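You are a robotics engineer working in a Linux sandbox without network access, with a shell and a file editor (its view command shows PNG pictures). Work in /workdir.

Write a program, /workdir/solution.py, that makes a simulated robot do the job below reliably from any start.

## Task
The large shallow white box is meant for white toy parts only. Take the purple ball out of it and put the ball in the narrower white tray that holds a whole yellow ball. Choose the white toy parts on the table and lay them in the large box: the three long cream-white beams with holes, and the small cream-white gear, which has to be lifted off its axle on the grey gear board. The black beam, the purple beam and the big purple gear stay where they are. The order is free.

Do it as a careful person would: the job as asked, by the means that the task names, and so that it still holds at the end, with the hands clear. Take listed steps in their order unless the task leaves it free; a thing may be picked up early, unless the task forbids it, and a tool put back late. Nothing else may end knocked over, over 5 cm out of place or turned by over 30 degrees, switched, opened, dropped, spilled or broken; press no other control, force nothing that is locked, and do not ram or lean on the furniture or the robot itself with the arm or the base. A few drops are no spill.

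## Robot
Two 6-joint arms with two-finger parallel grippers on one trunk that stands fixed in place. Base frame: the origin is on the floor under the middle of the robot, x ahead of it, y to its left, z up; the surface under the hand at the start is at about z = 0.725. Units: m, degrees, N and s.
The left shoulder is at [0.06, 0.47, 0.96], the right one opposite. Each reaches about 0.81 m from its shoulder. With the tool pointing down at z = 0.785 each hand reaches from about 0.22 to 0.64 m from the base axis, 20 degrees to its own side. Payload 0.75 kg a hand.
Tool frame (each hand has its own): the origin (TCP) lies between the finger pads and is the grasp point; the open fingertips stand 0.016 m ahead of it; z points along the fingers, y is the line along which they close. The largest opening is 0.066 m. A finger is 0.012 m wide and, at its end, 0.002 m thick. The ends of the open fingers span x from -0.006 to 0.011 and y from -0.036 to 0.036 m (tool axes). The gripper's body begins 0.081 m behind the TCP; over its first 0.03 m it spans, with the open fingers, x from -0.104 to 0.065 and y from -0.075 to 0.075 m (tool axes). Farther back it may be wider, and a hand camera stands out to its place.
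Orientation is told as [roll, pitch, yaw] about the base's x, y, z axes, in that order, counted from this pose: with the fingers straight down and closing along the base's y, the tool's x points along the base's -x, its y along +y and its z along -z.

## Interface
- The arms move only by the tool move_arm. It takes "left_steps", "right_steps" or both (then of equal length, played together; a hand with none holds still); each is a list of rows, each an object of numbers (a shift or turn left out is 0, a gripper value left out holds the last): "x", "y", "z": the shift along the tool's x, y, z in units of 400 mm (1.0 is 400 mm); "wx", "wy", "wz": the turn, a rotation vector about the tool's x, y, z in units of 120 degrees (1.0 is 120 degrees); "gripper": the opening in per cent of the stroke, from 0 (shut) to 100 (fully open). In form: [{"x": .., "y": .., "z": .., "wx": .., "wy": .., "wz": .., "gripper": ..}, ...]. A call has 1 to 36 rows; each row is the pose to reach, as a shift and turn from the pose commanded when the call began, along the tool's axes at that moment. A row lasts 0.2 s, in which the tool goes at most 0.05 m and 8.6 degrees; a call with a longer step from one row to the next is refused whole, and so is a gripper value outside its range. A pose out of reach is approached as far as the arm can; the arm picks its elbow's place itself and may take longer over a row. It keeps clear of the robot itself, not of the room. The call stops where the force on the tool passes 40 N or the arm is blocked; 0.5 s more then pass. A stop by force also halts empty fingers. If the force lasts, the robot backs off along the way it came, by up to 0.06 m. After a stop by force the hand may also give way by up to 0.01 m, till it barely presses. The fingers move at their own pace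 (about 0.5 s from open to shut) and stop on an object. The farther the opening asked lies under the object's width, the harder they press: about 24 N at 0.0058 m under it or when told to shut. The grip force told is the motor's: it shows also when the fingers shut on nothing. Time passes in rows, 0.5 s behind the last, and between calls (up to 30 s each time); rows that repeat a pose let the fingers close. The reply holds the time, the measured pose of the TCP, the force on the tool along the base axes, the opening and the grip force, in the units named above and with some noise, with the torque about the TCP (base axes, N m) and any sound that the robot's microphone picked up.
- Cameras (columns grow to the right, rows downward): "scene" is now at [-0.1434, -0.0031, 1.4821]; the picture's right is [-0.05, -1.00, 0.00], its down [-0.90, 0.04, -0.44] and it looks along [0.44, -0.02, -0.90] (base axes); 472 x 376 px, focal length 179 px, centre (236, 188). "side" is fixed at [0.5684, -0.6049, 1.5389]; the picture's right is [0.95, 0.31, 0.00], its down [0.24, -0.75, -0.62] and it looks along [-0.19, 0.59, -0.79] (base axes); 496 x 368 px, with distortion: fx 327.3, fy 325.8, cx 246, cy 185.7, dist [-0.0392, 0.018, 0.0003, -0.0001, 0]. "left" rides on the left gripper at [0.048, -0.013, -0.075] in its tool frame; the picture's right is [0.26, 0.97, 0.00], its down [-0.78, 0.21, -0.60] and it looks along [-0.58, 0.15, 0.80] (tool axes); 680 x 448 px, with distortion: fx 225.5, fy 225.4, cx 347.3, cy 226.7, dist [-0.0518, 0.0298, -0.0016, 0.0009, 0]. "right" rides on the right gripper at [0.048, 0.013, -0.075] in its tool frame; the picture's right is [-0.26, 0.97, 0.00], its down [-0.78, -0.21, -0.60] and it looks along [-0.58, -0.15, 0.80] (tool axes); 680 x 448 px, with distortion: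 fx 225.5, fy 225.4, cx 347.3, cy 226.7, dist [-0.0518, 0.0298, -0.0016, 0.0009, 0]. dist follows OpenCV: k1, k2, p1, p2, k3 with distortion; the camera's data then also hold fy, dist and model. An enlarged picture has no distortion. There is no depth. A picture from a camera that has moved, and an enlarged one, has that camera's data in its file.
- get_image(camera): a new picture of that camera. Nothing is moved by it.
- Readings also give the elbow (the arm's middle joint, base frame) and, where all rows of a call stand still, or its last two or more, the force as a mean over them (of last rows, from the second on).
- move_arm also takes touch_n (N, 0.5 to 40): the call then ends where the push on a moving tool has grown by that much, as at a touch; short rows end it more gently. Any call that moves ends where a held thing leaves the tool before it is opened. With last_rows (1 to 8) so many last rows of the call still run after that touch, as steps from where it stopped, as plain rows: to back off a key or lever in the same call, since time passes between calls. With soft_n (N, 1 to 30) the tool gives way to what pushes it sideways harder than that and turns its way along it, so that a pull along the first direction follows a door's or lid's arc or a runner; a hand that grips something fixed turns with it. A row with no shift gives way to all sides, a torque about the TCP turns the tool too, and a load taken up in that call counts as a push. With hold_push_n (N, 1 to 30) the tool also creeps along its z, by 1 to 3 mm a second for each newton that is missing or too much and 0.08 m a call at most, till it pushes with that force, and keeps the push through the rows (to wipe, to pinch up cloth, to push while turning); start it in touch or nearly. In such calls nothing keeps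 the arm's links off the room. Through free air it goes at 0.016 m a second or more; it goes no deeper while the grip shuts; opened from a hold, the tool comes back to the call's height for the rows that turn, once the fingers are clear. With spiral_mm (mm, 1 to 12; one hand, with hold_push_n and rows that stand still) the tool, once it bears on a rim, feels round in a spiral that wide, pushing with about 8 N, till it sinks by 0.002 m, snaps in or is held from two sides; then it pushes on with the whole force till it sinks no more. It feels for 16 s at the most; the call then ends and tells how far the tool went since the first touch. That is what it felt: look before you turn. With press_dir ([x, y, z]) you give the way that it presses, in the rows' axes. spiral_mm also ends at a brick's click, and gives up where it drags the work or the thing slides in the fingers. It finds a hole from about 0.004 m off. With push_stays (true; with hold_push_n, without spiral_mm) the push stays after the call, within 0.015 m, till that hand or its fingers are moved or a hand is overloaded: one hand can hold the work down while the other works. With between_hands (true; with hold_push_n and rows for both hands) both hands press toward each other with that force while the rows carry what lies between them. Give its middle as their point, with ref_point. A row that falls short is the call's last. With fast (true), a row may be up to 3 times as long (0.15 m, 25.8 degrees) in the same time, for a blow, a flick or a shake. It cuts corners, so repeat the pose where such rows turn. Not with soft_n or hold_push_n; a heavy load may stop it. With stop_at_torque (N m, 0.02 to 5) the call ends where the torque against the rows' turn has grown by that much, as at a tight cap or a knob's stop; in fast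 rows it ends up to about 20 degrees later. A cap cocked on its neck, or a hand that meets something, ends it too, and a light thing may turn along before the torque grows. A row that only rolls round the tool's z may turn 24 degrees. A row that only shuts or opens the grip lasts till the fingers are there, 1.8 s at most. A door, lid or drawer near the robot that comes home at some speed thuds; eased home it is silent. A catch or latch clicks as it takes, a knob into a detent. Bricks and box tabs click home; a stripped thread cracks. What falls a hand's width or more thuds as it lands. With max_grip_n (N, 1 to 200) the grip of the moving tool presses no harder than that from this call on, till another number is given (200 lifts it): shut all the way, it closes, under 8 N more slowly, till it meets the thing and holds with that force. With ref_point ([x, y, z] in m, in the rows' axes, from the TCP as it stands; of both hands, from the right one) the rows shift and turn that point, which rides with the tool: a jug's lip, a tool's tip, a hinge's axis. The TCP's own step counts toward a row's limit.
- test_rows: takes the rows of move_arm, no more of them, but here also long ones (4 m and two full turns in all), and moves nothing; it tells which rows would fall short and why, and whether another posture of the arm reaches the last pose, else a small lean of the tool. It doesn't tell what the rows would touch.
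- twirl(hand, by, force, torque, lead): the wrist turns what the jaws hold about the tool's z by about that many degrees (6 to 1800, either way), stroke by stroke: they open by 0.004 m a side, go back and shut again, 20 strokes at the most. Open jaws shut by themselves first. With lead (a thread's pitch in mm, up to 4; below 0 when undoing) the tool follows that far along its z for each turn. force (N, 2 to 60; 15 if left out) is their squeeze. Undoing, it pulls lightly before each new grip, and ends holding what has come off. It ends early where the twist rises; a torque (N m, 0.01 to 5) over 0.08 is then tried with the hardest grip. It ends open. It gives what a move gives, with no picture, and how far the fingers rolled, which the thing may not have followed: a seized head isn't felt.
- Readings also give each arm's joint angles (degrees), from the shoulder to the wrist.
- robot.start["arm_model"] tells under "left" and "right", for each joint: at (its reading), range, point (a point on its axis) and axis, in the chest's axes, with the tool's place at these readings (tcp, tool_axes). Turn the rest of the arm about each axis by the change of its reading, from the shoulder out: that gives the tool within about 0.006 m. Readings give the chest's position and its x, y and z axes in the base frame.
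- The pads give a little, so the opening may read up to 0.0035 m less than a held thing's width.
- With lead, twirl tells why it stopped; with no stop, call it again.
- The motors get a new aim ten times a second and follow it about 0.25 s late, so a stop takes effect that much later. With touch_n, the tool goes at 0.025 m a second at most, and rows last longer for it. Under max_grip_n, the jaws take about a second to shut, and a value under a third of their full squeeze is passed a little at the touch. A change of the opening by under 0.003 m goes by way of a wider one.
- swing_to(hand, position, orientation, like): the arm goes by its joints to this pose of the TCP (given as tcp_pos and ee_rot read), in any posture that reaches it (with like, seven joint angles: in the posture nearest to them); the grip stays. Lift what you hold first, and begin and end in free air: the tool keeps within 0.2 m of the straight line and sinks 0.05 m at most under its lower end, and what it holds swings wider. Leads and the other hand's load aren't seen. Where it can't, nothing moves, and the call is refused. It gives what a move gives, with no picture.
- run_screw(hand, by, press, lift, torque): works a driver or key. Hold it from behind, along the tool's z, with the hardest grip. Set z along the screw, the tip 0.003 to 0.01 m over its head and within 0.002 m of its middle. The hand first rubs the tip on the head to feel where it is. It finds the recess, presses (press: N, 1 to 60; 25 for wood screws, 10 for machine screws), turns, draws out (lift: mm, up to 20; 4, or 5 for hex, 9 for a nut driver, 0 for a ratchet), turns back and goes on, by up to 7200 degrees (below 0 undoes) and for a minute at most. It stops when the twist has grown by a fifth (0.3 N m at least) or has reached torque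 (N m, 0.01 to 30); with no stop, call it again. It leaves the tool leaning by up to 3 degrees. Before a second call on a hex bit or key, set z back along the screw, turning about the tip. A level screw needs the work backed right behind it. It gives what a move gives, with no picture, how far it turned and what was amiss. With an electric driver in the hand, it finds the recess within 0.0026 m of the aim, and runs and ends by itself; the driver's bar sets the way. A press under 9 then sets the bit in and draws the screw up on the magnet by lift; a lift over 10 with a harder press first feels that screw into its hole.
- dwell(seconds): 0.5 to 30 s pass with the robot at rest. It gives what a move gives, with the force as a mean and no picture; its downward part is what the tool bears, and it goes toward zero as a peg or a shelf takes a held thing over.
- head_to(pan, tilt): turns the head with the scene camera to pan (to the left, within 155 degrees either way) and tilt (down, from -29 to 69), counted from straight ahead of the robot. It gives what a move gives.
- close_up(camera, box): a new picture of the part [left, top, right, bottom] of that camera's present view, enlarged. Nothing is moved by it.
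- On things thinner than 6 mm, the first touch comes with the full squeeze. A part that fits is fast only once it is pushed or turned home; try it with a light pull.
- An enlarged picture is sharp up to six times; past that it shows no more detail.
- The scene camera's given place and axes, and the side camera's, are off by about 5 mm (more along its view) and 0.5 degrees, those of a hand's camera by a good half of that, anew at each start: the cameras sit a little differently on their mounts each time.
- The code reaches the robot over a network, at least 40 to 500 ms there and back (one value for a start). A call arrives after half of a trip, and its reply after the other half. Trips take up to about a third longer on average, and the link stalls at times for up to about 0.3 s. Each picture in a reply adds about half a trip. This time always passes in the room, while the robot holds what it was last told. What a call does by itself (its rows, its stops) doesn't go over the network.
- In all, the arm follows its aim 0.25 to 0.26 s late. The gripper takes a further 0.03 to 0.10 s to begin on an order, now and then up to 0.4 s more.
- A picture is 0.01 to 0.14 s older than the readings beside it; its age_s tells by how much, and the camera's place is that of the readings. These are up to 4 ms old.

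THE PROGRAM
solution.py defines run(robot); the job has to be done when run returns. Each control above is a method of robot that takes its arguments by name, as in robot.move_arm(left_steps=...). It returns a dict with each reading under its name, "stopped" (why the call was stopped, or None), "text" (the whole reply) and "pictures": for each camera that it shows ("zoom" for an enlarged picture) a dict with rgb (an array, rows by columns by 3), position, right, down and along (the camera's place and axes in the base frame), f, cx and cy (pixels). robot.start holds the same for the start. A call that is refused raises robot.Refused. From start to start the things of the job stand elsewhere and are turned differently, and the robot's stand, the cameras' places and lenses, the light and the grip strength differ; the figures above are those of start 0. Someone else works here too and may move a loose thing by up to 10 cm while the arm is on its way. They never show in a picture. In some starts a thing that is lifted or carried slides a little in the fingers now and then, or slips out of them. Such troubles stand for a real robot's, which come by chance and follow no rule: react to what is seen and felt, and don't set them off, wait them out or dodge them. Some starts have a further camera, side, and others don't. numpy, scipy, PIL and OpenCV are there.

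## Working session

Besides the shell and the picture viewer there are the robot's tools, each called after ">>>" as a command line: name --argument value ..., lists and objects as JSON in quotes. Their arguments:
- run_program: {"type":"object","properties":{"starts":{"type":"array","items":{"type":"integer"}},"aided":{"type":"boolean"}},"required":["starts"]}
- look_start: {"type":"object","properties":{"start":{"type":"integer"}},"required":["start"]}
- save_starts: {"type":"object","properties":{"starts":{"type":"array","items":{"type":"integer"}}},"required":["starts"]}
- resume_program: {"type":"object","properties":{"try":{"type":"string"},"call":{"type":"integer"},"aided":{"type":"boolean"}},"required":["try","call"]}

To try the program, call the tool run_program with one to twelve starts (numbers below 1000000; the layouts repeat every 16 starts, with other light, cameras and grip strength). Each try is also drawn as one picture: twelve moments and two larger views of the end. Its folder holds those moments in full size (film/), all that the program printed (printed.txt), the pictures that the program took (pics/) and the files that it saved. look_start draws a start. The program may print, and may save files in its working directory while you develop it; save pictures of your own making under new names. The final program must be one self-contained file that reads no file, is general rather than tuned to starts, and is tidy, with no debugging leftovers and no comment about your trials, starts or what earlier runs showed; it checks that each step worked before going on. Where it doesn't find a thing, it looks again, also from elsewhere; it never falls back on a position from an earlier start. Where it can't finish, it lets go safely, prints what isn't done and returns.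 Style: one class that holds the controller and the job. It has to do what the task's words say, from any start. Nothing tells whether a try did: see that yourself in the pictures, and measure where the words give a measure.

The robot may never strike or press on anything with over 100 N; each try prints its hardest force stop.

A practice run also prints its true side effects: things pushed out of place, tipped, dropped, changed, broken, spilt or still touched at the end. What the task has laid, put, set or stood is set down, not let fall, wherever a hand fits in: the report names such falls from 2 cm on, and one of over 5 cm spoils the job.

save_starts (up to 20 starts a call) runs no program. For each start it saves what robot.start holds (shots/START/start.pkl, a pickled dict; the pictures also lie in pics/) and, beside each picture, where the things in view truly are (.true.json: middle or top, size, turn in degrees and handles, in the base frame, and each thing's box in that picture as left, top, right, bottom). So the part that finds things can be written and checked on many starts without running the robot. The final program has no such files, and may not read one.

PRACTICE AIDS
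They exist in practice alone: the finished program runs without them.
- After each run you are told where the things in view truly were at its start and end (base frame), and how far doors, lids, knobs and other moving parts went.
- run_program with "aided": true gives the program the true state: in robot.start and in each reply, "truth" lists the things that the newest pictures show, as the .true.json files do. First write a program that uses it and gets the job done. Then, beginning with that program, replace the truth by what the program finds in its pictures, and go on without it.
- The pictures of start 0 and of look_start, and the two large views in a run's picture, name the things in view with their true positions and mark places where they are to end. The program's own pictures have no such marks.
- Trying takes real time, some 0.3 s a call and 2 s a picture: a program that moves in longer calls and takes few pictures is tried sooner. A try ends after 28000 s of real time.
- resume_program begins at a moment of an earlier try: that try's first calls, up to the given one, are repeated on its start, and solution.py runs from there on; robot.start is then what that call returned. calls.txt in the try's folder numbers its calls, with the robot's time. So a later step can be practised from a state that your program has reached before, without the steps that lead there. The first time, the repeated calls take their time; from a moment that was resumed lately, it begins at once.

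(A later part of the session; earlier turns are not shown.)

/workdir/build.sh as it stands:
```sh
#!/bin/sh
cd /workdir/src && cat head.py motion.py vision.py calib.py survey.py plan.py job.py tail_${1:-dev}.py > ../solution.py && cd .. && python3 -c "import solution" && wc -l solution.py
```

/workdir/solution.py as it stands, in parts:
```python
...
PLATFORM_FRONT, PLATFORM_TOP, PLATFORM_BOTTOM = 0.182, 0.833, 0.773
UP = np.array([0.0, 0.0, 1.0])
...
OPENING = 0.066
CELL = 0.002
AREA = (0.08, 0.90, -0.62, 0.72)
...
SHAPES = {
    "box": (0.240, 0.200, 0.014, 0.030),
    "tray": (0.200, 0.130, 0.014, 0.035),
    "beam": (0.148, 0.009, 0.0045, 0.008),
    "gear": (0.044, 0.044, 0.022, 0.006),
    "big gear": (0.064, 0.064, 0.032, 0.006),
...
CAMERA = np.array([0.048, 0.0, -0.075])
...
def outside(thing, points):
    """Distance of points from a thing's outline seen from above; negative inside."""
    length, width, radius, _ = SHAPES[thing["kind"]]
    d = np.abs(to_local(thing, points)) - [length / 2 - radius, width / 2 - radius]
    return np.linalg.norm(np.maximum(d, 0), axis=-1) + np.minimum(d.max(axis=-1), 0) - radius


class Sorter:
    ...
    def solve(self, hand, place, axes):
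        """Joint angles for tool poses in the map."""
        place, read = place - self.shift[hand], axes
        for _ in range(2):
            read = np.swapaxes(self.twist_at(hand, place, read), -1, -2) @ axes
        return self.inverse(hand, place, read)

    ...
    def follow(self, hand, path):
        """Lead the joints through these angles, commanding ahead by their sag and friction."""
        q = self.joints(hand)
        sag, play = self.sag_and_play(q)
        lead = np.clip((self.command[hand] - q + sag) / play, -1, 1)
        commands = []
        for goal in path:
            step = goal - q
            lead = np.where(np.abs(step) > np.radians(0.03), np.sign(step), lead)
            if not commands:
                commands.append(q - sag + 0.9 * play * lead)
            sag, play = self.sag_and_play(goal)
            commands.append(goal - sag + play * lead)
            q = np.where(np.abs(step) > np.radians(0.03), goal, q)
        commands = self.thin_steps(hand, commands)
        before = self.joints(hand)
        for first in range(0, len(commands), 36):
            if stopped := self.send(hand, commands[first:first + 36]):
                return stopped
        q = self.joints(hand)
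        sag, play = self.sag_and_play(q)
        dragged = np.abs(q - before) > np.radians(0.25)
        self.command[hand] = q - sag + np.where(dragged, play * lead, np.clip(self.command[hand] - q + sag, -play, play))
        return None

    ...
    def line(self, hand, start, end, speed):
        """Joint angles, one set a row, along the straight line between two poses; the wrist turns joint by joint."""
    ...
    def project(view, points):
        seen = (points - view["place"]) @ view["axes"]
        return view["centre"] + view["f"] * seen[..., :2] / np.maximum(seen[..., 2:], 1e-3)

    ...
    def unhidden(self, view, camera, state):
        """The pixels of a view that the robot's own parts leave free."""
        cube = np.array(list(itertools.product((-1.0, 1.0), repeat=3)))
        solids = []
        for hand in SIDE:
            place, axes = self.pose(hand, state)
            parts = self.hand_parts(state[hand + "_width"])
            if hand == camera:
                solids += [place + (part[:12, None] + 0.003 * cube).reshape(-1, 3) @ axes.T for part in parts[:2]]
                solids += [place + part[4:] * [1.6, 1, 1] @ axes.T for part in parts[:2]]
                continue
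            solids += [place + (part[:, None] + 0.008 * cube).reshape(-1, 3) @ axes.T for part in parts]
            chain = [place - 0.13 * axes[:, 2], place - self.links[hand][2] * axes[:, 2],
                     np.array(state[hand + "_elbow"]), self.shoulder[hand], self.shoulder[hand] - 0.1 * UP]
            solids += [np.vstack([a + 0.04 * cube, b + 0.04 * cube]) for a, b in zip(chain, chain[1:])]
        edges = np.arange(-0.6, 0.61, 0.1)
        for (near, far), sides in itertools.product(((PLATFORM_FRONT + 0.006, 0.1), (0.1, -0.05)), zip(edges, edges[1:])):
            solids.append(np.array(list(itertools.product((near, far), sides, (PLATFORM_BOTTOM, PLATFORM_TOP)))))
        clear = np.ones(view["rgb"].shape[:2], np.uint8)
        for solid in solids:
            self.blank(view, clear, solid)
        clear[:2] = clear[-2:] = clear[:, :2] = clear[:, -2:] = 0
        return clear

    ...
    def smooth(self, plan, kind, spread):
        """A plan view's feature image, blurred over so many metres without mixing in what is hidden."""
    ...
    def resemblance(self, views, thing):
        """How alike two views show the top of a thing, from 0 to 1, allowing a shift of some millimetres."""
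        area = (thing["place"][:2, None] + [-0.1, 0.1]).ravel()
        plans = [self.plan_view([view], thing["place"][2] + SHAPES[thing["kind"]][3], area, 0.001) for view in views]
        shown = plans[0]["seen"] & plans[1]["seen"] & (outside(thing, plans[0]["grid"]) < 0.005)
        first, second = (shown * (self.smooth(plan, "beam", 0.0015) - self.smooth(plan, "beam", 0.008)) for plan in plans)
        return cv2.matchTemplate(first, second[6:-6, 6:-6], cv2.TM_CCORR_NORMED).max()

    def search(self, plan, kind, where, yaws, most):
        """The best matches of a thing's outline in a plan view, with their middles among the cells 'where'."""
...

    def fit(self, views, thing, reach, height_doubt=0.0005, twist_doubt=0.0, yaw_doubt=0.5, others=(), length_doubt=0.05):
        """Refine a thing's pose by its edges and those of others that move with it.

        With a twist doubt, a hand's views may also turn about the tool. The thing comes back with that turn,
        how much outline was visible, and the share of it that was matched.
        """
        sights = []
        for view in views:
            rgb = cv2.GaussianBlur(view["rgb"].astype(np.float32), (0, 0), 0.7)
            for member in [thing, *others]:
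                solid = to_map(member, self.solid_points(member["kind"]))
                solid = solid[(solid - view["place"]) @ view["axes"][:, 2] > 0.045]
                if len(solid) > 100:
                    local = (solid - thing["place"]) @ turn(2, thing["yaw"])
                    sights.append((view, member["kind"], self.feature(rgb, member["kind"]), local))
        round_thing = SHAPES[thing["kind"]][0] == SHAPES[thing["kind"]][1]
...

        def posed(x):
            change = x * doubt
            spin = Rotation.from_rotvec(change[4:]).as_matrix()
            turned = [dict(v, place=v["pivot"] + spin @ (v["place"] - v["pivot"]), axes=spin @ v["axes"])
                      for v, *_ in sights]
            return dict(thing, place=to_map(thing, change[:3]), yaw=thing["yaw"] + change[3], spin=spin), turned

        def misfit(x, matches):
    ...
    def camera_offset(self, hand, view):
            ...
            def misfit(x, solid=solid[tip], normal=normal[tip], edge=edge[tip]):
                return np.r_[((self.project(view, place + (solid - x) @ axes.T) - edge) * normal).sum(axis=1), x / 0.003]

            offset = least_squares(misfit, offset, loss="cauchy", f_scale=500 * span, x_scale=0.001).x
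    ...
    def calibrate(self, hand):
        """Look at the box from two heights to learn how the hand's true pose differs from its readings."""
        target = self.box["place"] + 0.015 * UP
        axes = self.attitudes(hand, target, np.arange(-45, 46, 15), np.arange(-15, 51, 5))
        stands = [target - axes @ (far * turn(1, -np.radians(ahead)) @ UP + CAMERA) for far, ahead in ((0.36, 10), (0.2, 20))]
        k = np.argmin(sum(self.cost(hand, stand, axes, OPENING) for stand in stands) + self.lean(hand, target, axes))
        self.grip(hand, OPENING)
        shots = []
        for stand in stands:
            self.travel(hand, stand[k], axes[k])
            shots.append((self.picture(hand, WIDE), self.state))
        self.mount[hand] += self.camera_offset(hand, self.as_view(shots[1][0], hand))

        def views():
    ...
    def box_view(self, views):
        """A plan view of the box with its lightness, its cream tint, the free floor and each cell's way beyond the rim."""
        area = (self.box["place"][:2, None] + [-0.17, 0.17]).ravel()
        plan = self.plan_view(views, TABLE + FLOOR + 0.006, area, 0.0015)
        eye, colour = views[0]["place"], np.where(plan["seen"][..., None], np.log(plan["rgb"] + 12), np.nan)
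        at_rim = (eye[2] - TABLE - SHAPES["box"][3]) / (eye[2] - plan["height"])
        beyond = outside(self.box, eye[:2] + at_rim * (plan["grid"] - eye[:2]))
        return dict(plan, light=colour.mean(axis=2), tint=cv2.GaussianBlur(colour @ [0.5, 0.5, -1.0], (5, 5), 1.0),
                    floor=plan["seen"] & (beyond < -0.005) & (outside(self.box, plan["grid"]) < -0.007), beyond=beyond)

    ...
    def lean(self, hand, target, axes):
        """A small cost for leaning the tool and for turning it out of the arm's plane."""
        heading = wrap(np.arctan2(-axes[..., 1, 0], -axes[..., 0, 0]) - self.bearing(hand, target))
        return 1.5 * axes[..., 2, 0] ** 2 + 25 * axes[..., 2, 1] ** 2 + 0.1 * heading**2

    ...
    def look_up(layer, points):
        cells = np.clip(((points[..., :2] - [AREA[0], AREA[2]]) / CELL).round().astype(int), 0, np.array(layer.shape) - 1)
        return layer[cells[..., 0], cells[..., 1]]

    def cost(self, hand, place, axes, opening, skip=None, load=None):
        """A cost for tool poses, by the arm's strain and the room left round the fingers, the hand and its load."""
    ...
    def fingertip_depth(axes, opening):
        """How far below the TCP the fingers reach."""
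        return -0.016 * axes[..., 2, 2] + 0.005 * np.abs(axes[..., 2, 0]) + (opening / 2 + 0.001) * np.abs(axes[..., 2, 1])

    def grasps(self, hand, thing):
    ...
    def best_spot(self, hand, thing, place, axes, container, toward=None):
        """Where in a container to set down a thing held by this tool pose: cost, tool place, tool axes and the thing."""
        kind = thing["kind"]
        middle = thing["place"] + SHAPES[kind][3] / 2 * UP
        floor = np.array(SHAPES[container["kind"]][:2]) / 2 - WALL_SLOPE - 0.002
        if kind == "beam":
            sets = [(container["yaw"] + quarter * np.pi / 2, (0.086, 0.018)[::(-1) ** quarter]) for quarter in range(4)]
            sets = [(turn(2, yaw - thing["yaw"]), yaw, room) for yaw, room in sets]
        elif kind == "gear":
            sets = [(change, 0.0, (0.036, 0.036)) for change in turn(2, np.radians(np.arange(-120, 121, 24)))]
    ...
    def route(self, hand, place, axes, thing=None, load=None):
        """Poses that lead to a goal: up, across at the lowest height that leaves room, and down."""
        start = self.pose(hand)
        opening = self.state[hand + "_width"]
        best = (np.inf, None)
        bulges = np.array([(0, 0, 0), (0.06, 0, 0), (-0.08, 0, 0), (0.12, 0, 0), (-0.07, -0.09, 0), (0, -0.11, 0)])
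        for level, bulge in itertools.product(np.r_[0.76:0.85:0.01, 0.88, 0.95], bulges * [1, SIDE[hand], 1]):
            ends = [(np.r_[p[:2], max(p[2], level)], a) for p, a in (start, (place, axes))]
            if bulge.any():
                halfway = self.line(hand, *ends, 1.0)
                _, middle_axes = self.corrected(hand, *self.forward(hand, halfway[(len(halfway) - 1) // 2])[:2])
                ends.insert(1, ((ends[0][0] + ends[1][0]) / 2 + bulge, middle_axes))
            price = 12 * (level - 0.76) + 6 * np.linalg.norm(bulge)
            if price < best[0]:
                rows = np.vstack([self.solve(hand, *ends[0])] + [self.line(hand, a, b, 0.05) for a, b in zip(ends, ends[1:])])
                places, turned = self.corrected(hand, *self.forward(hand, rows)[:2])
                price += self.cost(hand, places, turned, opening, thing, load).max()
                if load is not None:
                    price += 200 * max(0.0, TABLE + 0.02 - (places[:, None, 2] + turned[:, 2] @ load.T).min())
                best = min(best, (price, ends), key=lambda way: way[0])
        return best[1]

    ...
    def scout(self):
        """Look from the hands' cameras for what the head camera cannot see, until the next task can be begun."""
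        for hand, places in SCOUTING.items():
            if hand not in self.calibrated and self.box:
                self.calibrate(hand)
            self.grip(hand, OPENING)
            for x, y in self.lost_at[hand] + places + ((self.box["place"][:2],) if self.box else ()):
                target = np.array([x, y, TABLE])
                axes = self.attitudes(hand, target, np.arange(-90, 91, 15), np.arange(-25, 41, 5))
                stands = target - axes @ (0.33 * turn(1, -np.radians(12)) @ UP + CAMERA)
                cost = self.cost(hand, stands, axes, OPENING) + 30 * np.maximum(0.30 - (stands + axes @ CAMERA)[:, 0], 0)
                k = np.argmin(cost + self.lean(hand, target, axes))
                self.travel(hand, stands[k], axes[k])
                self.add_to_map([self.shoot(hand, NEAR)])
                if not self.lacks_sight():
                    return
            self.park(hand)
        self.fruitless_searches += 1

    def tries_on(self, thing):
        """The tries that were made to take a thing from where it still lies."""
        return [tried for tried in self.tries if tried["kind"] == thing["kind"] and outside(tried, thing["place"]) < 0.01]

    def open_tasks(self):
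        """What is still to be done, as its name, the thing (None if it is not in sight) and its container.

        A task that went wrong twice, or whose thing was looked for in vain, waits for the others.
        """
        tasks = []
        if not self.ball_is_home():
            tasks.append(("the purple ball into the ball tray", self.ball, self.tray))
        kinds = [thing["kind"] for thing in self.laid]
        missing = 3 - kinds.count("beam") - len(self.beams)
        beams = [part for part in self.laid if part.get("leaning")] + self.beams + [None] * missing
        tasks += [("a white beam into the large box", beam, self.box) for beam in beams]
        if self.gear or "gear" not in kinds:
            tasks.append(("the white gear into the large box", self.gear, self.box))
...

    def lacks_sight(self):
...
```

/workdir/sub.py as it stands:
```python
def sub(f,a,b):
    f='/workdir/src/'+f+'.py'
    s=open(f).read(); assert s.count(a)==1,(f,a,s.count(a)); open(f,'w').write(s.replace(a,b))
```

View /workdir/v/a.png

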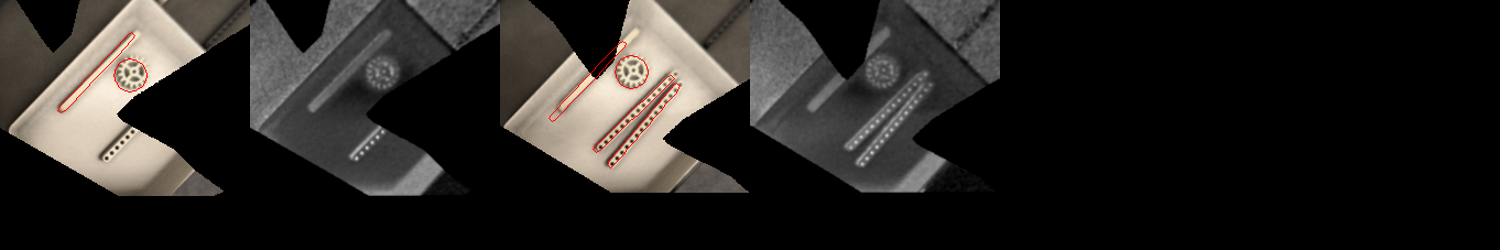

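```bash
cd /workdir && printf '\n\ndef run(robot):\n    Sorter(robot).work()\n' > src/tail_final.py && ./build.sh final && python3 - <<'EOF'
import ast,re,collections
s=open('solution.py').read(); t=ast.parse(s)
words=collections.Counter(re.findall(r'[A-Za-z_]\w*',s))
print('used once:',[n for n in {x.name for x in ast.walk(t) if isinstance(x,ast.FunctionDef)}|{x.id for x in ast.walk(t) if isinstance(x,ast.Name) and isinstance(x.ctx,ast.Store)}|{x.attr for x in ast.walk(t) if isinstance(x,ast.Attribute) and isinstance(x.ctx,ast.Store)} if words[n]<2])
for f in ast.walk(t):
    if isinstance(f,ast.FunctionDef):
        loads={x.id for x in ast.walk(f) if isinstance(x,ast.Name) and isinstance(x.ctx,ast.Load)}
        un=[a for a in {x.id for x in ast.walk(f) if isinstance(x,ast.Name) and isinstance(x.ctx,ast.Store)}|{a.arg for a in f.args.args} if a not in loads and a!='_']
        if un: print(f.name,'unused',un)
L=s.split('\n'); print('longest',max(map(len,L)),'over 120:',sum(len(l)>120 for l in L))
for i,l in enumerate(L):
    if len(l)>120: print(i+1,len(l),l.strip()[:70])
print([l for l in L if re.search(r'print\(|open\(|truth|pickle',l)])
EOF
```

```text
1254 solution.py
used once: ['__init__']
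longest 127 over 120: 15
251 121 self.command[hand] = q - sag + np.where(dragged, play * lead, np.clip(
364 122 for (near, far), sides in itertools.product(((PLATFORM_FRONT + 0.006, 
427 122 first, second = (shown * (self.smooth(plan, "beam", 0.0015) - self.smo
525 122 def fit(self, views, thing, reach, height_doubt=0.0005, twist_doubt=0.
541 127 doubt = np.array([length_doubt, 0.05, height_doubt, 1e-5 if round_thin
589 121 return np.r_[((self.project(view, place + (solid - x) @ axes.T) - edge
598 126 stands = [target - axes @ (far * turn(1, -np.radians(ahead)) @ UP + CA
730 123 """A plan view of the box with its lightness, its cream tint, the free
873 122 cells = np.clip(((points[..., :2] - [AREA[0], AREA[2]]) / CELL).round(
903 123 return -0.016 * axes[..., 2, 2] + 0.005 * np.abs(axes[..., 2, 0]) + (o
945 121 """Where in a container to set down a thing held by this tool pose: co
1012 126 rows = np.vstack([self.solve(hand, *ends[0])] + [self.line(hand, a, b,
1196 121 cost = self.cost(hand, stands, axes, OPENING) + 30 * np.maximum(0.30 -
1207 122 return [tried for tried in self.tries if tried["kind"] == thing["kind"
1223 121 return sorted(tasks, key=lambda task: len(self.tries_on(task[1])) // 2
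['                print("A step went wrong:", trouble)', '            print("Not done:", name)']
```

```bash
cd /workdir && python3 - <<'EOF'
from sub import sub
sub('motion','''        self.command[hand] = q - sag + np.where(dragged, play * lead, np.clip(self.command[hand] - q + sag, -play, play))
''','''        slack = np.clip(self.command[hand] - q + sag, -play, play)
        self.command[hand] = q - sag + np.where(dragged, play * lead, slack)
''')
sub('vision','''        for (near, far), sides in itertools.product(((PLATFORM_FRONT + 0.006, 0.1), (0.1, -0.05)), zip(edges, edges[1:])):
            solids.append(np.array(list(itertools.product((near, far), sides, (PLATFORM_BOTTOM, PLATFORM_TOP)))))
''','''        for depths, sides in itertools.product(((PLATFORM_FRONT + 0.006, 0.1), (0.1, -0.05)), zip(edges, edges[1:])):
            solids.append(np.array(list(itertools.product(depths, sides, (PLATFORM_BOTTOM, PLATFORM_TOP)))))
''')
sub('vision','''        first, second = (shown * (self.smooth(plan, "beam", 0.0015) - self.smooth(plan, "beam", 0.008)) for plan in plans)
''','''        first, second = (shown * (self.smooth(plan, "beam", 0.0015) - self.smooth(plan, "beam", 0.008))
                         for plan in plans)
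''')
sub('vision','''twist_doubt=0.0, yaw_doubt=0.5, others=(), length_doubt=0.05):''','''twist_doubt=0.0, yaw_doubt=0.5, others=(),
            length_doubt=0.05):''')
sub('vision','''        round_thing = SHAPES[thing["kind"]][0] == SHAPES[thing["kind"]][1]
        doubt = np.array([length_doubt, 0.05, height_doubt, 1e-5 if round_thing else yaw_doubt] + [max(twist_doubt, 1e-6)] * 3)
''','''        if SHAPES[thing["kind"]][0] == SHAPES[thing["kind"]][1]:
            yaw_doubt = 1e-5
        doubt = np.array([length_doubt, 0.05, height_doubt, yaw_doubt] + [max(twist_doubt, 1e-6)] * 3)
''')
sub('calib','''                return np.r_[((self.project(view, place + (solid - x) @ axes.T) - edge) * normal).sum(axis=1), x / 0.003]
''','''                pixels = self.project(view, place + (solid - x) @ axes.T)
                return np.r_[((pixels - edge) * normal).sum(axis=1), x / 0.003]
''')
sub('calib','''@ UP + CAMERA) for far, ahead in ((0.36, 10), (0.2, 20))]''','''@ UP + CAMERA)
                  for far, ahead in ((0.36, 10), (0.2, 20))]''')
sub('survey','''"""A plan view of the box with its lightness, its cream tint, the free floor and each cell's way beyond the rim."""''','''"""A plan view of the box with its lightness, cream tint, free floor and each cell's way beyond the rim."""''')
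sub('plan','''        cells = np.clip(((points[..., :2] - [AREA[0], AREA[2]]) / CELL).round().astype(int), 0, np.array(layer.shape) - 1)
''','''        cells = np.clip(((points[..., :2] - AREA[::2]) / CELL).round().astype(int), 0, np.array(layer.shape) - 1)
''')
sub('plan','''        return -0.016 * axes[..., 2, 2] + 0.005 * np.abs(axes[..., 2, 0]) + (opening / 2 + 0.001) * np.abs(axes[..., 2, 1])
''','''        return np.abs(axes[..., 2, :]) @ [0.005, opening / 2 + 0.001, 0.016]
''')
sub('plan','''"""Where in a container to set down a thing held by this tool pose: cost, tool place, tool axes and the thing."""''','''"""Where in a container to set down a thing held by this tool pose: cost, tool place and axes, the thing."""''')
sub('plan','''                rows = np.vstack([self.solve(hand, *ends[0])] + [self.line(hand, a, b, 0.05) for a, b in zip(ends, ends[1:])])
''','''                legs = [self.line(hand, a, b, 0.05) for a, b in zip(ends, ends[1:])]
                rows = np.vstack([self.solve(hand, *ends[0])] + legs)
''')
sub('job','''                cost = self.cost(hand, stands, axes, OPENING) + 30 * np.maximum(0.30 - (stands + axes @ CAMERA)[:, 0], 0)
                k = np.argmin(cost + self.lean(hand, target, axes))
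''','''                behind = np.maximum(0.30 - (stands + axes @ CAMERA)[:, 0], 0)
                k = np.argmin(self.cost(hand, stands, axes, OPENING) + self.lean(hand, target, axes) + 30 * behind)
''')
sub('job','''        return [tried for tried in self.tries if tried["kind"] == thing["kind"] and outside(tried, thing["place"]) < 0.01]
''','''        return [tried for tried in self.tries
                if tried["kind"] == thing["kind"] and outside(tried, thing["place"]) < 0.01]
''')
sub('job','''        return sorted(tasks, key=lambda task: len(self.tries_on(task[1])) // 2 if all(task) else self.fruitless_searches)
''','''        tasks.sort(key=lambda task: len(self.tries_on(task[1])) // 2 if all(task) else self.fruitless_searches)
        return tasks
''')
EOF
./build.sh final && awk 'length>120' solution.py | wc -l && rm -rf src_023 && cp -r src src_023
```

```text
1263 solution.py
0
```

>>> run_program --starts '[100000,100001,100002,100003,100004,100005,100006,100007,100008,100009,100010,100011]'

```text
start 100000: the program ran to its end; ended at 292 s after 199 calls; force stops 0; side effects: none; picture: runs/023_start100000/film.png
truly, at the start (base frame, m): plastic ball middle [0.3, -0.07, 0.755], turned -90.0 degrees; white ball tray top [0.582, 0.204, 0.728], turned 57.0 degrees; long kit beam middle [0.261, -0.289, 0.729], turned -85.0 degrees; white empty parts tray top [0.3, -0.07, 0.728], turned -90.0 degrees; long kit beam middle [0.461, -0.331, 0.729], turned -105.0 degrees; long kit beam middle [0.38, -0.3, 0.729], turned -90.0 degrees; small gear middle [0.59, -0.105, 0.758], turned -90.0 degrees; empty parts tray middle [0.3, -0.07, 0.74], turned -90.0 degrees; long kit beam middle [0.29, -0.3, 0.729], turned -90.0 degrees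; plastic ball middle [0.534, 0.16, 0.755], turned 59.0 degrees; big gear middle [0.59, -0.055, 0.758], turned -90.0 degrees; gear board middle [0.59, -0.08, 0.747], turned -90.0 degrees; ball tray middle [0.582, 0.204, 0.742], turned 57.0 degrees
truly, at the end (base frame, m): plastic ball middle [0.578, 0.202, 0.755], turned 1.0 degrees; white ball tray top [0.582, 0.204, 0.728], turned 57.0 degrees; long kit beam middle [0.296, 0.025, 0.733], turned -180.0 degrees; white empty parts tray top [0.299, -0.063, 0.728], turned -90.0 degrees; long kit beam middle [0.297, -0.034, 0.733], turned 180.0 degrees; long kit beam middle [0.294, -0.004, 0.733], turned 180.0 degrees; small gear middle [0.334, -0.122, 0.732], turned -162.0 degrees; printer front flap middle [0.52, 0.575, 0.935], turned to -0.0 degrees (shut 0.0, open 88.0); long kit beam middle [0.29, -0.3, 0.729], turned -90.0 degrees; funnel middle [0.32, 0.64, 0.787], turned -90.0 degrees
truly, parts that move: printer front flap turns from 0 (shut) to 88 (open) degrees: -0 at the start, -0 to -0 on the way, -0 at the end; print key slides from 0 (shut) to 2 (open) mm: -0 at the start, -0 to -0 on the way, -0 at the end; stop key slides from 0 (shut) to 2 (open) mm: -0 at the start, -0 to -0 on the way, -0 at the end; printer power switch turns from 0 (shut) to 24 (open) degrees: 24 at the start, 24 to 24 on the way, 24 at the end; printer paper drawer slides from 0 (shut) to 310 (open) mm: 0 at the start, 0 to 0 on the way, 0 at the end

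start 100001: the program ran to its end; ended at 323 s after 230 calls; force stops 0; side effects: none; picture: runs/023_start100001/film.png
truly, at the start (base frame, m): plastic ball middle [0.398, -0.12, 0.755], turned -90.0 degrees; white ball tray top [0.613, 0.081, 0.728], turned -88.0 degrees; long kit beam middle [0.268, -0.267, 0.729], turned 92.0 degrees; white empty parts tray top [0.398, -0.12, 0.728], turned -90.0 degrees; long kit beam middle [0.639, -0.307, 0.729], turned 124.0 degrees; long kit beam middle [0.504, -0.364, 0.729], turned -100.0 degrees; small gear middle [0.64, -0.155, 0.758], turned -90.0 degrees; long kit beam middle [0.388, -0.35, 0.729], turned -90.0 degrees; empty parts tray middle [0.398, -0.12, 0.74], turned -90.0 degrees; ball tray middle [0.613, 0.081, 0.742], turned -88.0 degrees; plastic ball middle [0.627, 0.144, 0.755], turned -87.0 degrees; big gear middle [0.64, -0.105, 0.758], turned -90.0 degrees; gear board middle [0.64, -0.13, 0.747], turned -90.0 degrees
truly, at the end (base frame, m): plastic ball middle [0.588, 0.073, 0.755], turned -40.0 degrees; white ball tray top [0.613, 0.081, 0.728], turned -89.0 degrees; long kit beam middle [0.334, -0.124, 0.733], turned 91.0 degrees; white empty parts tray top [0.4, -0.117, 0.728], turned -90.0 degrees; long kit beam middle [0.371, -0.126, 0.733], turned -90.0 degrees; long kit beam middle [0.403, -0.126, 0.733], turned -90.0 degrees; small gear middle [0.452, -0.095, 0.732], turned -162.0 degrees; printer front flap middle [0.57, 0.525, 0.935], turned to -0.0 degrees (shut 0.0, open 88.0); long kit beam middle [0.388, -0.35, 0.729], turned -90.0 degrees; funnel middle [0.37, 0.59, 0.787], turned -90.0 degrees
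truly, parts that move: printer front flap turns from 0 (shut) to 88 (open) degrees: -0 at the start, -0 to -0 on the way, -0 at the end; printer power switch turns from 0 (shut) to 24 (open) degrees: 24 at the start, 24 to 24 on the way, 24 at the end

start 100002: the program ran to its end; ended at 291 s after 203 calls; force stops 0; side effects: none; picture: runs/023_start100002/film.png
truly, at the start (base frame, m): plastic ball middle [0.368, -0.12, 0.755], turned -90.0 degrees; white ball tray top [0.556, 0.153, 0.728], turned 71.0 degrees; long kit beam middle [0.296, -0.37, 0.729], turned -115.0 degrees; white empty parts tray top [0.368, -0.12, 0.728], turned -90.0 degrees; long kit beam middle [0.606, -0.369, 0.729], turned 152.0 degrees; long kit beam middle [0.448, -0.35, 0.729], turned -90.0 degrees; small gear middle [0.64, -0.155, 0.758], turned -90.0 degrees; long kit beam middle [0.358, -0.35, 0.729], turned -90.0 degrees; empty parts tray middle [0.368, -0.12, 0.74], turned -90.0 degrees; plastic ball middle [0.521, 0.099, 0.755], turned 73.0 degrees; ball tray middle [0.556, 0.153, 0.742], turned 71.0 degrees
truly, at the end (base frame, m): plastic ball middle [0.553, 0.185, 0.755], turned -39.0 degrees; white ball tray top [0.557, 0.153, 0.728], turned 71.0 degrees; long kit beam middle [0.353, -0.127, 0.733], turned -88.0 degrees; white empty parts tray top [0.37, -0.113, 0.728], turned -89.0 degrees; long kit beam middle [0.314, -0.128, 0.733], turned -88.0 degrees; long kit beam middle [0.387, -0.122, 0.733], turned -89.0 degrees; small gear middle [0.429, -0.059, 0.732], turned -165.0 degrees; long kit beam middle [0.358, -0.35, 0.729], turned -90.0 degrees; printer front flap middle [0.57, 0.525, 0.935], turned to -0.0 degrees (shut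 0.0, open 88.0); funnel middle [0.37, 0.59, 0.787], turned -90.0 degrees; print key middle [0.674, 0.377, 1.151], slid to -0.0 (shut 0.0, open 0.002); stop key middle [0.676, 0.344, 1.151], slid to -0.0 (shut 0.0, open 0.002); printer power switch middle [0.57, 0.341, 0.791], turned to 24.0 degrees (shut 0.0, open 24.0)
truly, parts that move: printer front flap turns from 0 (shut) to 88 (open) degrees: -0 at the start, -0 to -0 on the way, -0 at the end; print key slides from 0 (shut) to 2 (open) mm: -0 at the start, -0 to -0 on the way, -0 at the end; stop key slides from 0 (shut) to 2 (open) mm: -0 at the start, -0 to -0 on the way, -0 at the end; printer power switch turns from 0 (shut) to 24 (open) degrees: 24 at the start, 24 to 24 on the way, 24 at the end; printer paper drawer slides from 0 (shut) to 310 (open) mm: 0 at the start, 0 to 0 on the way, 0 at the end

start 100003: the program ran to its end; ended at 380 s after 225 calls; force stops 0; side effects: none; picture: runs/023_start100003/film.png
truly, at the start (base frame, m): plastic ball middle [0.38, -0.164, 0.755], turned -90.0 degrees; white ball tray top [0.562, 0.063, 0.728], turned -91.0 degrees; long kit beam middle [0.254, -0.392, 0.729], turned -62.0 degrees; white empty parts tray top [0.38, -0.164, 0.728], turned -90.0 degrees; long kit beam middle [0.6, -0.333, 0.729], turned -75.0 degrees; long kit beam middle [0.561, -0.436, 0.729], turned -175.0 degrees; small gear middle [0.59, -0.155, 0.758], turned -90.0 degrees; long kit beam middle [0.37, -0.394, 0.729], turned -90.0 degrees; empty parts tray middle [0.38, -0.164, 0.74], turned -90.0 degrees; ball tray middle [0.562, 0.063, 0.742], turned -91.0 degrees; big gear middle [0.59, -0.105, 0.758], turned -90.0 degrees; plastic ball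 middle [0.579, 0.125, 0.755], turned -89.0 degrees; gear board middle [0.59, -0.13, 0.747], turned -90.0 degrees
truly, at the end (base frame, m): plastic ball middle [0.558, 0.046, 0.755], turned -47.0 degrees; white ball tray top [0.562, 0.063, 0.728], turned -91.0 degrees; long kit beam middle [0.39, -0.166, 0.733], turned 90.0 degrees; white empty parts tray top [0.382, -0.16, 0.728], turned -90.0 degrees; long kit beam middle [0.319, -0.16, 0.733], turned 90.0 degrees; long kit beam middle [0.356, -0.163, 0.733], turned -90.0 degrees; small gear middle [0.433, -0.124, 0.732], turned -165.0 degrees; printer front flap middle [0.52, 0.525, 0.935], turned to -0.0 degrees (shut 0.0, open 88.0); long kit beam middle [0.37, -0.394, 0.729], turned -90.0 degrees; print key middle [0.624, 0.377, 1.151], slid to -0.0 (shut 0.0, open 0.002); stop key middle [0.626, 0.344, 1.151], slid to -0.0 (shut 0.0, open 0.002); funnel middle [0.32, 0.59, 0.787], turned -90.0 degrees; empty parts tray middle [0.382, -0.16, 0.74], turned -90.0 degrees
truly, parts that move: printer front flap turns from 0 (shut) to 88 (open) degrees: -0 at the start, -0 to -0 on the way, -0 at the end; print key slides from 0 (shut) to 2 (open) mm: -0 at the start, -0 to -0 on the way, -0 at the end; stop key slides from 0 (shut) to 2 (open) mm: -0 at the start, -0 to -0 on the way, -0 at the end; printer power switch turns from 0 (shut) to 24 (open) degrees: 24 at the start, 24 to 24 on the way, 24 at the end

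start 100004: the program ran to its end; ended at 258 s after 200 calls; force stops 0; side effects: none; picture: runs/023_start100004/film.png
truly, at the start (base frame, m): plastic ball middle [0.255, 0.156, 0.755], turned -45.0 degrees; white ball tray top [0.297, 0.479, 0.728], turned 3.0 degrees; long kit beam middle [0.385, -0.071, 0.729], turned -61.0 degrees; white empty parts tray top [0.255, 0.156, 0.728], turned -45.0 degrees; long kit beam middle [0.532, 0.176, 0.729], turned 18.0 degrees; long kit beam middle [0.474, 0.049, 0.729], turned -45.0 degrees; small gear middle [0.492, 0.343, 0.758], turned -45.0 degrees; plastic ball middle [0.234, 0.492, 0.755], turned 5.0 degrees; ball tray middle [0.297, 0.479, 0.742], turned 3.0 degrees; big gear middle [0.456, 0.379, 0.758], turned -45.0 degrees; gear board middle [0.474, 0.361, 0.747], turned -45.0 degrees; long kit beam middle [0.523, 0.495, 0.729], turned -55.0 degrees; long kit beam middle [0.41, -0.014, 0.729], turned -45.0 degrees; empty parts tray middle [0.255, 0.156, 0.74], turned -45.0 degrees
truly, at the end (base frame, m): plastic ball middle [0.304, 0.486, 0.755], turned -34.0 degrees; white ball tray top [0.297, 0.479, 0.728], turned 3.0 degrees; long kit beam middle [0.249, 0.146, 0.733], turned -58.0 degrees; white empty parts tray top [0.255, 0.153, 0.728], turned -45.0 degrees; long kit beam middle [0.288, 0.2, 0.733], turned -50.0 degrees; long kit beam middle [0.285, 0.154, 0.733], turned -50.0 degrees; small gear middle [0.237, 0.095, 0.732], turned 2.0 degrees; plastic ball middle [0.234, 0.492, 0.755], turned 5.0 degrees; ball tray middle [0.297, 0.479, 0.742], turned 3.0 degrees; big gear middle [0.457, 0.379, 0.758], turned -44.0 degrees; gear board middle [0.475, 0.361,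 0.747], turned -44.0 degrees; empty parts tray middle [0.255, 0.153, 0.74], turned -45.0 degrees; long kit beam middle [0.523, 0.495, 0.729], turned -55.0 degrees
truly, parts that move: printer power switch turns from 0 (shut) to 24 (open) degrees: 24 at the start, 24 to 24 on the way, 24 at the end

start 100005: the program ran to its end; ended at 283 s after 213 calls; force stops 0; side effects: none; picture: runs/023_start100005/film.png
truly, at the start (base frame, m): plastic ball middle [0.417, -0.07, 0.755], turned -90.0 degrees; white ball tray top [0.611, 0.188, 0.728], turned 13.0 degrees; long kit beam middle [0.231, -0.272, 0.729], turned 53.0 degrees; white empty parts tray top [0.417, -0.07, 0.728], turned -90.0 degrees; long kit beam middle [0.613, -0.317, 0.729], turned -100.0 degrees; long kit beam middle [0.557, -0.257, 0.729], turned -85.0 degrees; small gear middle [0.59, -0.105, 0.758], turned -90.0 degrees; empty parts tray middle [0.417, -0.07, 0.74], turned -90.0 degrees; plastic ball middle [0.546, 0.189, 0.755], turned 15.0 degrees; big gear middle [0.59, -0.055, 0.758], turned -90.0 degrees; long kit beam middle [0.407, -0.3, 0.729], turned -90.0 degrees; gear board middle [0.59, -0.08, 0.747], turned -90.0 degrees; ball tray middle [0.611, 0.188, 0.742], turned 13.0 degrees; long kit beam middle [0.72, -0.02, 0.729], turned -100.0 degrees
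truly, at the end (base frame, m): plastic ball middle [0.629, 0.185, 0.755], turned -56.0 degrees; white ball tray top [0.611, 0.188, 0.728], turned 13.0 degrees; long kit beam middle [0.442, -0.075, 0.733], turned -87.0 degrees; white empty parts tray top [0.42, -0.067, 0.728], turned -89.0 degrees; long kit beam middle [0.411, -0.074, 0.733], turned -87.0 degrees; long kit beam middle [0.37, -0.074, 0.733], turned -87.0 degrees; small gear middle [0.48, 0.006, 0.732], turned -139.0 degrees; printer front flap middle [0.52, 0.575, 0.935], turned to -0.0 degrees (shut 0.0, open 88.0); print key middle [0.624, 0.427, 1.151], slid to -0.0 (shut 0.0, open 0.002); stop key middle [0.626, 0.394, 1.151], slid to -0.0 (shut 0.0, open 0.002); long kit beam middle [0.407, -0.3, 0.729], turned -90.0 degrees; funnel middle [0.32, 0.64, 0.787], turned -90.0 degrees
truly, parts that move: printer front flap turns from 0 (shut) to 88 (open) degrees: -0 at the start, -0 to -0 on the way, -0 at the end; print key slides from 0 (shut) to 2 (open) mm: -0 at the start, -0 to -0 on the way, -0 at the end; stop key slides from 0 (shut) to 2 (open) mm: -0 at the start, -0 to -0 on the way, -0 at the end; printer power switch turns from 0 (shut) to 24 (open) degrees: 24 at the start, 24 to 24 on the way, 24 at the end; printer paper drawer slides from 0 (shut) to 310 (open) mm: 0 at the start, 0 to 0 on the way, 0 at the end

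start 100006: the program ran to its end; ended at 327 s after 205 calls; force stops 0; side effects: none; picture: runs/023_start100006/film.png
truly, at the start (base frame, m): plastic ball middle [0.378, -0.12, 0.755], turned -90.0 degrees; white ball tray top [0.628, 0.153, 0.728], turned -125.0 degrees; long kit beam middle [0.3, -0.358, 0.729], turned 120.0 degrees; white empty parts tray top [0.378, -0.12, 0.728], turned -90.0 degrees; long kit beam middle [0.65, -0.311, 0.729], turned 63.0 degrees; long kit beam middle [0.51, -0.295, 0.729], turned 92.0 degrees; small gear middle [0.64, -0.155, 0.758], turned -90.0 degrees; long kit beam middle [0.368, -0.35, 0.729], turned -90.0 degrees; empty parts tray middle [0.378, -0.12, 0.74], turned -90.0 degrees; big gear middle [0.64, -0.105, 0.758], turned -90.0 degrees; gear board middle [0.64, -0.13, 0.747], turned -90.0 degrees
truly, at the end (base frame, m): plastic ball middle [0.62, 0.134, 0.755], turned -58.0 degrees; white ball tray top [0.628, 0.153, 0.728], turned -125.0 degrees; long kit beam middle [0.325, -0.133, 0.733], turned -87.0 degrees; white empty parts tray top [0.38, -0.116, 0.728], turned -90.0 degrees; long kit beam middle [0.393, -0.13, 0.733], turned 92.0 degrees; long kit beam middle [0.359, -0.138, 0.733], turned 92.0 degrees; small gear middle [0.431, -0.091, 0.732], turned -161.0 degrees; long kit beam middle [0.368, -0.35, 0.729], turned -90.0 degrees; printer front flap middle [0.57, 0.525, 0.935], turned to -0.0 degrees (shut 0.0, open 88.0); funnel middle [0.37, 0.59, 0.787], turned -90.0 degrees; print key middle [0.674, 0.377, 1.151], slid to -0.0 (shut 0.0, open 0.002); stop key middle [0.676, 0.344, 1.151], slid to -0.0 (shut 0.0, open 0.002)
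truly, parts that move: printer front flap turns from 0 (shut) to 88 (open) degrees: -0 at the start, -0 to -0 on the way, -0 at the end; print key slides from 0 (shut) to 2 (open) mm: -0 at the start, -0 to -0 on the way, -0 at the end; stop key slides from 0 (shut) to 2 (open) mm: -0 at the start, -0 to -0 on the way, -0 at the end; printer power switch turns from 0 (shut) to 24 (open) degrees: 24 at the start, 24 to 24 on the way, 24 at the end; printer paper drawer slides from 0 (shut) to 310 (open) mm: 0 at the start, 0 to 0 on the way, 0 at the end

start 100007: the program ran to its end; ended at 279 s after 195 calls; force stops 0; side effects: none; picture: runs/023_start100007/film.png
truly, at the start (base frame, m): plastic ball middle [0.268, 0.169, 0.755], turned -45.0 degrees; white ball tray top [0.295, 0.474, 0.728], turned -61.0 degrees; long kit beam middle [0.368, -0.048, 0.729], turned 141.0 degrees; white empty parts tray top [0.268, 0.169, 0.728], turned -45.0 degrees; long kit beam middle [0.631, 0.176, 0.729], turned 13.0 degrees; long kit beam middle [0.487, 0.063, 0.729], turned -45.0 degrees; small gear middle [0.492, 0.343, 0.758], turned -45.0 degrees; big gear middle [0.456, 0.379, 0.758], turned -45.0 degrees; gear board middle [0.474, 0.361, 0.747], turned -45.0 degrees; ball tray middle [0.295, 0.474, 0.742], turned -61.0 degrees; plastic ball middle [0.278, 0.537, 0.755], turned -59.0 degrees; long kit beam middle [0.424, -0.001, 0.729], turned -45.0 degrees; empty parts tray middle [0.268, 0.169, 0.74], turned -45.0 degrees; long kit beam middle [0.523, 0.495, 0.729], turned -55.0 degrees; sponge middle [0.728, 0.304, 0.741]
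truly, at the end (base frame, m): plastic ball middle [0.304, 0.43, 0.755], turned -2.0 degrees; white ball tray top [0.295, 0.474, 0.728], turned -61.0 degrees; long kit beam middle [0.294, 0.131, 0.733], turned 44.0 degrees; white empty parts tray top [0.267, 0.17, 0.728], turned -45.0 degrees; long kit beam middle [0.319, 0.112, 0.733], turned -136.0 degrees; long kit beam middle [0.277, 0.154, 0.733], turned -136.0 degrees; small gear middle [0.267, 0.215, 0.732], turned 1.0 degrees; plastic ball middle [0.278, 0.537, 0.755], turned -59.0 degrees; ball tray middle [0.295, 0.474, 0.742], turned -61.0 degrees; big gear middle [0.456, 0.378, 0.758], turned -45.0 degrees; gear board middle [0.473, 0.36, 0.747], turned -45.0 degrees; empty parts tray middle [0.267, 0.17, 0.74], turned -45.0 degrees
truly, parts that move: printer power switch turns from 0 (shut) to 24 (open) degrees: 24 at the start, 24 to 24 on the way, 24 at the end

start 100008: the program ran to its end; ended at 254 s after 192 calls; force stops 0; side effects: none; picture: runs/023_start100008/film.png
truly, at the start (base frame, m): plastic ball middle [0.257, 0.158, 0.755], turned -45.0 degrees; white ball tray top [0.277, 0.501, 0.728], turned -4.0 degrees; long kit beam middle [0.38, -0.061, 0.729], turned -61.0 degrees; white empty parts tray top [0.257, 0.158, 0.728], turned -45.0 degrees; long kit beam middle [0.619, 0.202, 0.729], turned 90.0 degrees; long kit beam middle [0.477, 0.052, 0.729], turned -45.0 degrees; small gear middle [0.492, 0.343, 0.758], turned -45.0 degrees; big gear middle [0.456, 0.379, 0.758], turned -45.0 degrees; gear board middle [0.474, 0.361, 0.747], turned -45.0 degrees; ball tray middle [0.277, 0.501, 0.742], turned -4.0 degrees; long kit beam middle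 [0.523, 0.495, 0.729], turned -55.0 degrees; plastic ball middle [0.216, 0.521, 0.755], turned -2.0 degrees; long kit beam middle [0.413, -0.011, 0.729], turned -45.0 degrees; empty parts tray middle [0.257, 0.158, 0.74], turned -45.0 degrees
truly, at the end (base frame, m): plastic ball middle [0.294, 0.493, 0.755], turned 4.0 degrees; white ball tray top [0.277, 0.501, 0.728], turned -4.0 degrees; long kit beam middle [0.321, 0.102, 0.733], turned -134.0 degrees; white empty parts tray top [0.258, 0.157, 0.728], turned -45.0 degrees; long kit beam middle [0.281, 0.13, 0.733], turned 46.0 degrees; long kit beam middle [0.3, 0.117, 0.733], turned -135.0 degrees; small gear middle [0.268, 0.193, 0.732], turned -44.0 degrees; plastic ball middle [0.216, 0.521, 0.755], turned -2.0 degrees; ball tray middle [0.277, 0.501, 0.742], turned -4.0 degrees; big gear middle [0.458, 0.379, 0.758], turned -43.0 degrees; gear board middle [0.476, 0.361, 0.747], turned -44.0 degrees; empty parts tray middle [0.258, 0.157, 0.74], turned -45.0 degrees
truly, parts that move: printer front flap turns from 0 (shut) to 88 (open) degrees: -0 at the start, -0 to -0 on the way, -0 at the end

start 100009: the program ran to its end; ended at 310 s after 195 calls; force stops 0; side effects: none; picture: runs/023_start100009/film.png
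truly, at the start (base frame, m): plastic ball middle [0.38, -0.062, 0.755], turned -90.0 degrees; white ball tray top [0.577, 0.238, 0.728], turned 54.0 degrees; long kit beam middle [0.272, -0.276, 0.729], turned -147.0 degrees; white empty parts tray top [0.38, -0.062, 0.728], turned -90.0 degrees; long kit beam middle [0.565, -0.206, 0.729], turned 85.0 degrees; long kit beam middle [0.514, -0.314, 0.729], turned 6.0 degrees; small gear middle [0.59, -0.055, 0.758], turned -90.0 degrees; long kit beam middle [0.37, -0.292, 0.729], turned -90.0 degrees; empty parts tray middle [0.38, -0.062, 0.74], turned -90.0 degrees; plastic ball middle [0.528, 0.196, 0.755], turned 56.0 degrees; big gear middle [0.59, -0.005, 0.758], turned -90.0 degrees; gear board middle [0.59, -0.03, 0.747], turned -90.0 degrees; sponge middle [0.73, -0.25, 0.741]; ball tray middle [0.577, 0.238, 0.742], turned 54.0 degrees
truly, at the end (base frame, m): plastic ball middle [0.588, 0.255, 0.755], turned -31.0 degrees; white ball tray top [0.577, 0.238, 0.728], turned 54.0 degrees; long kit beam middle [0.357, -0.07, 0.733], turned -89.0 degrees; white empty parts tray top [0.378, -0.057, 0.728], turned -89.0 degrees; long kit beam middle [0.388, -0.07, 0.733], turned 91.0 degrees; long kit beam middle [0.323, -0.065, 0.733], turned 91.0 degrees; small gear middle [0.436, -0.004, 0.732], turned -138.0 degrees; printer front flap middle [0.52, 0.625, 0.935], turned to -0.0 degrees (shut 0.0, open 88.0); stop key middle [0.626, 0.444, 1.151], slid to -0.0 (shut 0.0, open 0.002); long kit beam middle [0.37, -0.292, 0.729], turned -90.0 degrees; print key middle [0.624, 0.477, 1.151], slid to -0.0 (shut 0.0, open 0.002); funnel middle [0.32, 0.69, 0.787], turned -90.0 degrees
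truly, parts that move: printer front flap turns from 0 (shut) to 88 (open) degrees: -0 at the start, -0 to -0 on the way, -0 at the end; stop key slides from 0 (shut) to 2 (open) mm: -0 at the start, -0 to -0 on the way, -0 at the end; print key slides from 0 (shut) to 2 (open) mm: -0 at the start, -0 to -0 on the way, -0 at the end; printer power switch turns from 0 (shut) to 24 (open) degrees: 24 at the start, 24 to 24 on the way, 24 at the end; printer paper drawer slides from 0 (shut) to 310 (open) mm: 0 at the start, 0 to 0 on the way, 0 at the end

start 100010: the program ran to its end; ended at 293 s after 195 calls; force stops 0; side effects: none; picture: runs/023_start100010/film.png
truly, at the start (base frame, m): plastic ball middle [0.38, -0.019, 0.755], turned -90.0 degrees; white ball tray top [0.478, 0.252, 0.728], turned -15.0 degrees; long kit beam middle [0.281, -0.225, 0.729], turned -159.0 degrees; white empty parts tray top [0.38, -0.019, 0.728], turned -90.0 degrees; long kit beam middle [0.552, -0.288, 0.729], turned 86.0 degrees; long kit beam middle [0.456, -0.327, 0.729], turned 36.0 degrees; small gear middle [0.59, -0.105, 0.758], turned -90.0 degrees; long kit beam middle [0.37, -0.249, 0.729], turned -90.0 degrees; empty parts tray middle [0.38, -0.019, 0.74], turned -90.0 degrees; big gear middle [0.59, -0.055, 0.758], turned -90.0 degrees; gear board middle [0.59, -0.08, 0.747], turned -90.0 degrees; plastic ball middle [0.422, 0.283, 0.755], turned -13.0 degrees
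truly, at the end (base frame, m): plastic ball middle [0.507, 0.237, 0.755], turned -89.0 degrees; white ball tray top [0.478, 0.252, 0.728], turned -15.0 degrees; long kit beam middle [0.36, -0.002, 0.733], turned -90.0 degrees; white empty parts tray top [0.378, -0.013, 0.728], turned -89.0 degrees; long kit beam middle [0.395, -0.009, 0.733], turned 90.0 degrees; long kit beam middle [0.32, -0.009, 0.733], turned 91.0 degrees; small gear middle [0.432, -0.074, 0.732], turned -162.0 degrees; printer front flap middle [0.52, 0.575, 0.935], turned to -0.0 degrees (shut 0.0, open 88.0); plastic ball middle [0.422, 0.283, 0.755], turned -13.0 degrees; long kit beam middle [0.37, -0.249, 0.729], turned -90.0 degrees; printer power switch middle [0.52, 0.391, 0.791], turned to 24.0 degrees (shut 0.0, open 24.0); funnel middle [0.32, 0.64, 0.787], turned -90.0 degrees; ball tray middle [0.478, 0.252, 0.742], turned -15.0 degrees
truly, parts that move: printer front flap turns from 0 (shut) to 88 (open) degrees: -0 at the start, -0 to -0 on the way, -0 at the end; printer power switch turns from 0 (shut) to 24 (open) degrees: 24 at the start, 24 to 24 on the way, 24 at the end; printer paper drawer slides from 0 (shut) to 310 (open) mm: 0 at the start, 0 to 0 on the way, 0 at the end

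start 100011: the program ran to its end; ended at 288 s after 210 calls; force stops 0; side effects: none; picture: runs/023_start100011/film.png
truly, at the start (base frame, m): plastic ball middle [0.301, 0.13, 0.755], turned -90.0 degrees; white ball tray top [0.48, 0.393, 0.728], turned 170.0 degrees; long kit beam middle [0.224, -0.137, 0.729], turned -60.0 degrees; white empty parts tray top [0.301, 0.13, 0.728], turned -90.0 degrees; long kit beam middle [0.48, -0.073, 0.729], turned 0.0 degrees; long kit beam middle [0.468, -0.133, 0.729], turned -7.0 degrees; small gear middle [0.59, 0.095, 0.758], turned -90.0 degrees; long kit beam middle [0.291, -0.1, 0.729], turned -90.0 degrees; empty parts tray middle [0.301, 0.13, 0.74], turned -90.0 degrees; plastic ball middle [0.539, 0.367, 0.755], turned 172.0 degrees; ball tray middle [0.48, 0.393, 0.742], turned 170.0 degrees; big gear middle [0.59, 0.145, 0.758], turned -90.0 degrees; gear board middle [0.59, 0.12, 0.747], turned -90.0 degrees; printer power switch middle [0.52, 0.591, 0.791], turned to 24.0 degrees (shut 0.0, open 24.0)
truly, at the end (base frame, m): plastic ball middle [0.458, 0.399, 0.755], turned -46.0 degrees; white ball tray top [0.48, 0.393, 0.728], turned 170.0 degrees; long kit beam middle [0.299, 0.129, 0.733], turned 179.0 degrees; white empty parts tray top [0.302, 0.129, 0.728], turned -90.0 degrees; long kit beam middle [0.304, 0.053, 0.733], turned 0.0 degrees; long kit beam middle [0.303, 0.09, 0.733], turned 0.0 degrees; small gear middle [0.326, 0.175, 0.732], turned -16.0 degrees; ball tray middle [0.48, 0.393, 0.742], turned 170.0 degrees; plastic ball middle [0.539, 0.367, 0.755], turned 172.0 degrees; printer power switch middle [0.52, 0.591, 0.791], turned to 24.0 degrees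 (shut 0.0, open 24.0); empty parts tray middle [0.302, 0.129, 0.74], turned -90.0 degrees
truly, parts that move: printer power switch turns from 0 (shut) to 24 (open) degrees: 24 at the start, 24 to 24 on the way, 24 at the end; printer front flap turns from 0 (shut) to 88 (open) degrees: -0 at the start, -0 to -0 on the way, -0 at the end; printer paper drawer slides from 0 (shut) to 310 (open) mm: 0 at the start, 0 to 0 on the way, 0 at the end
```

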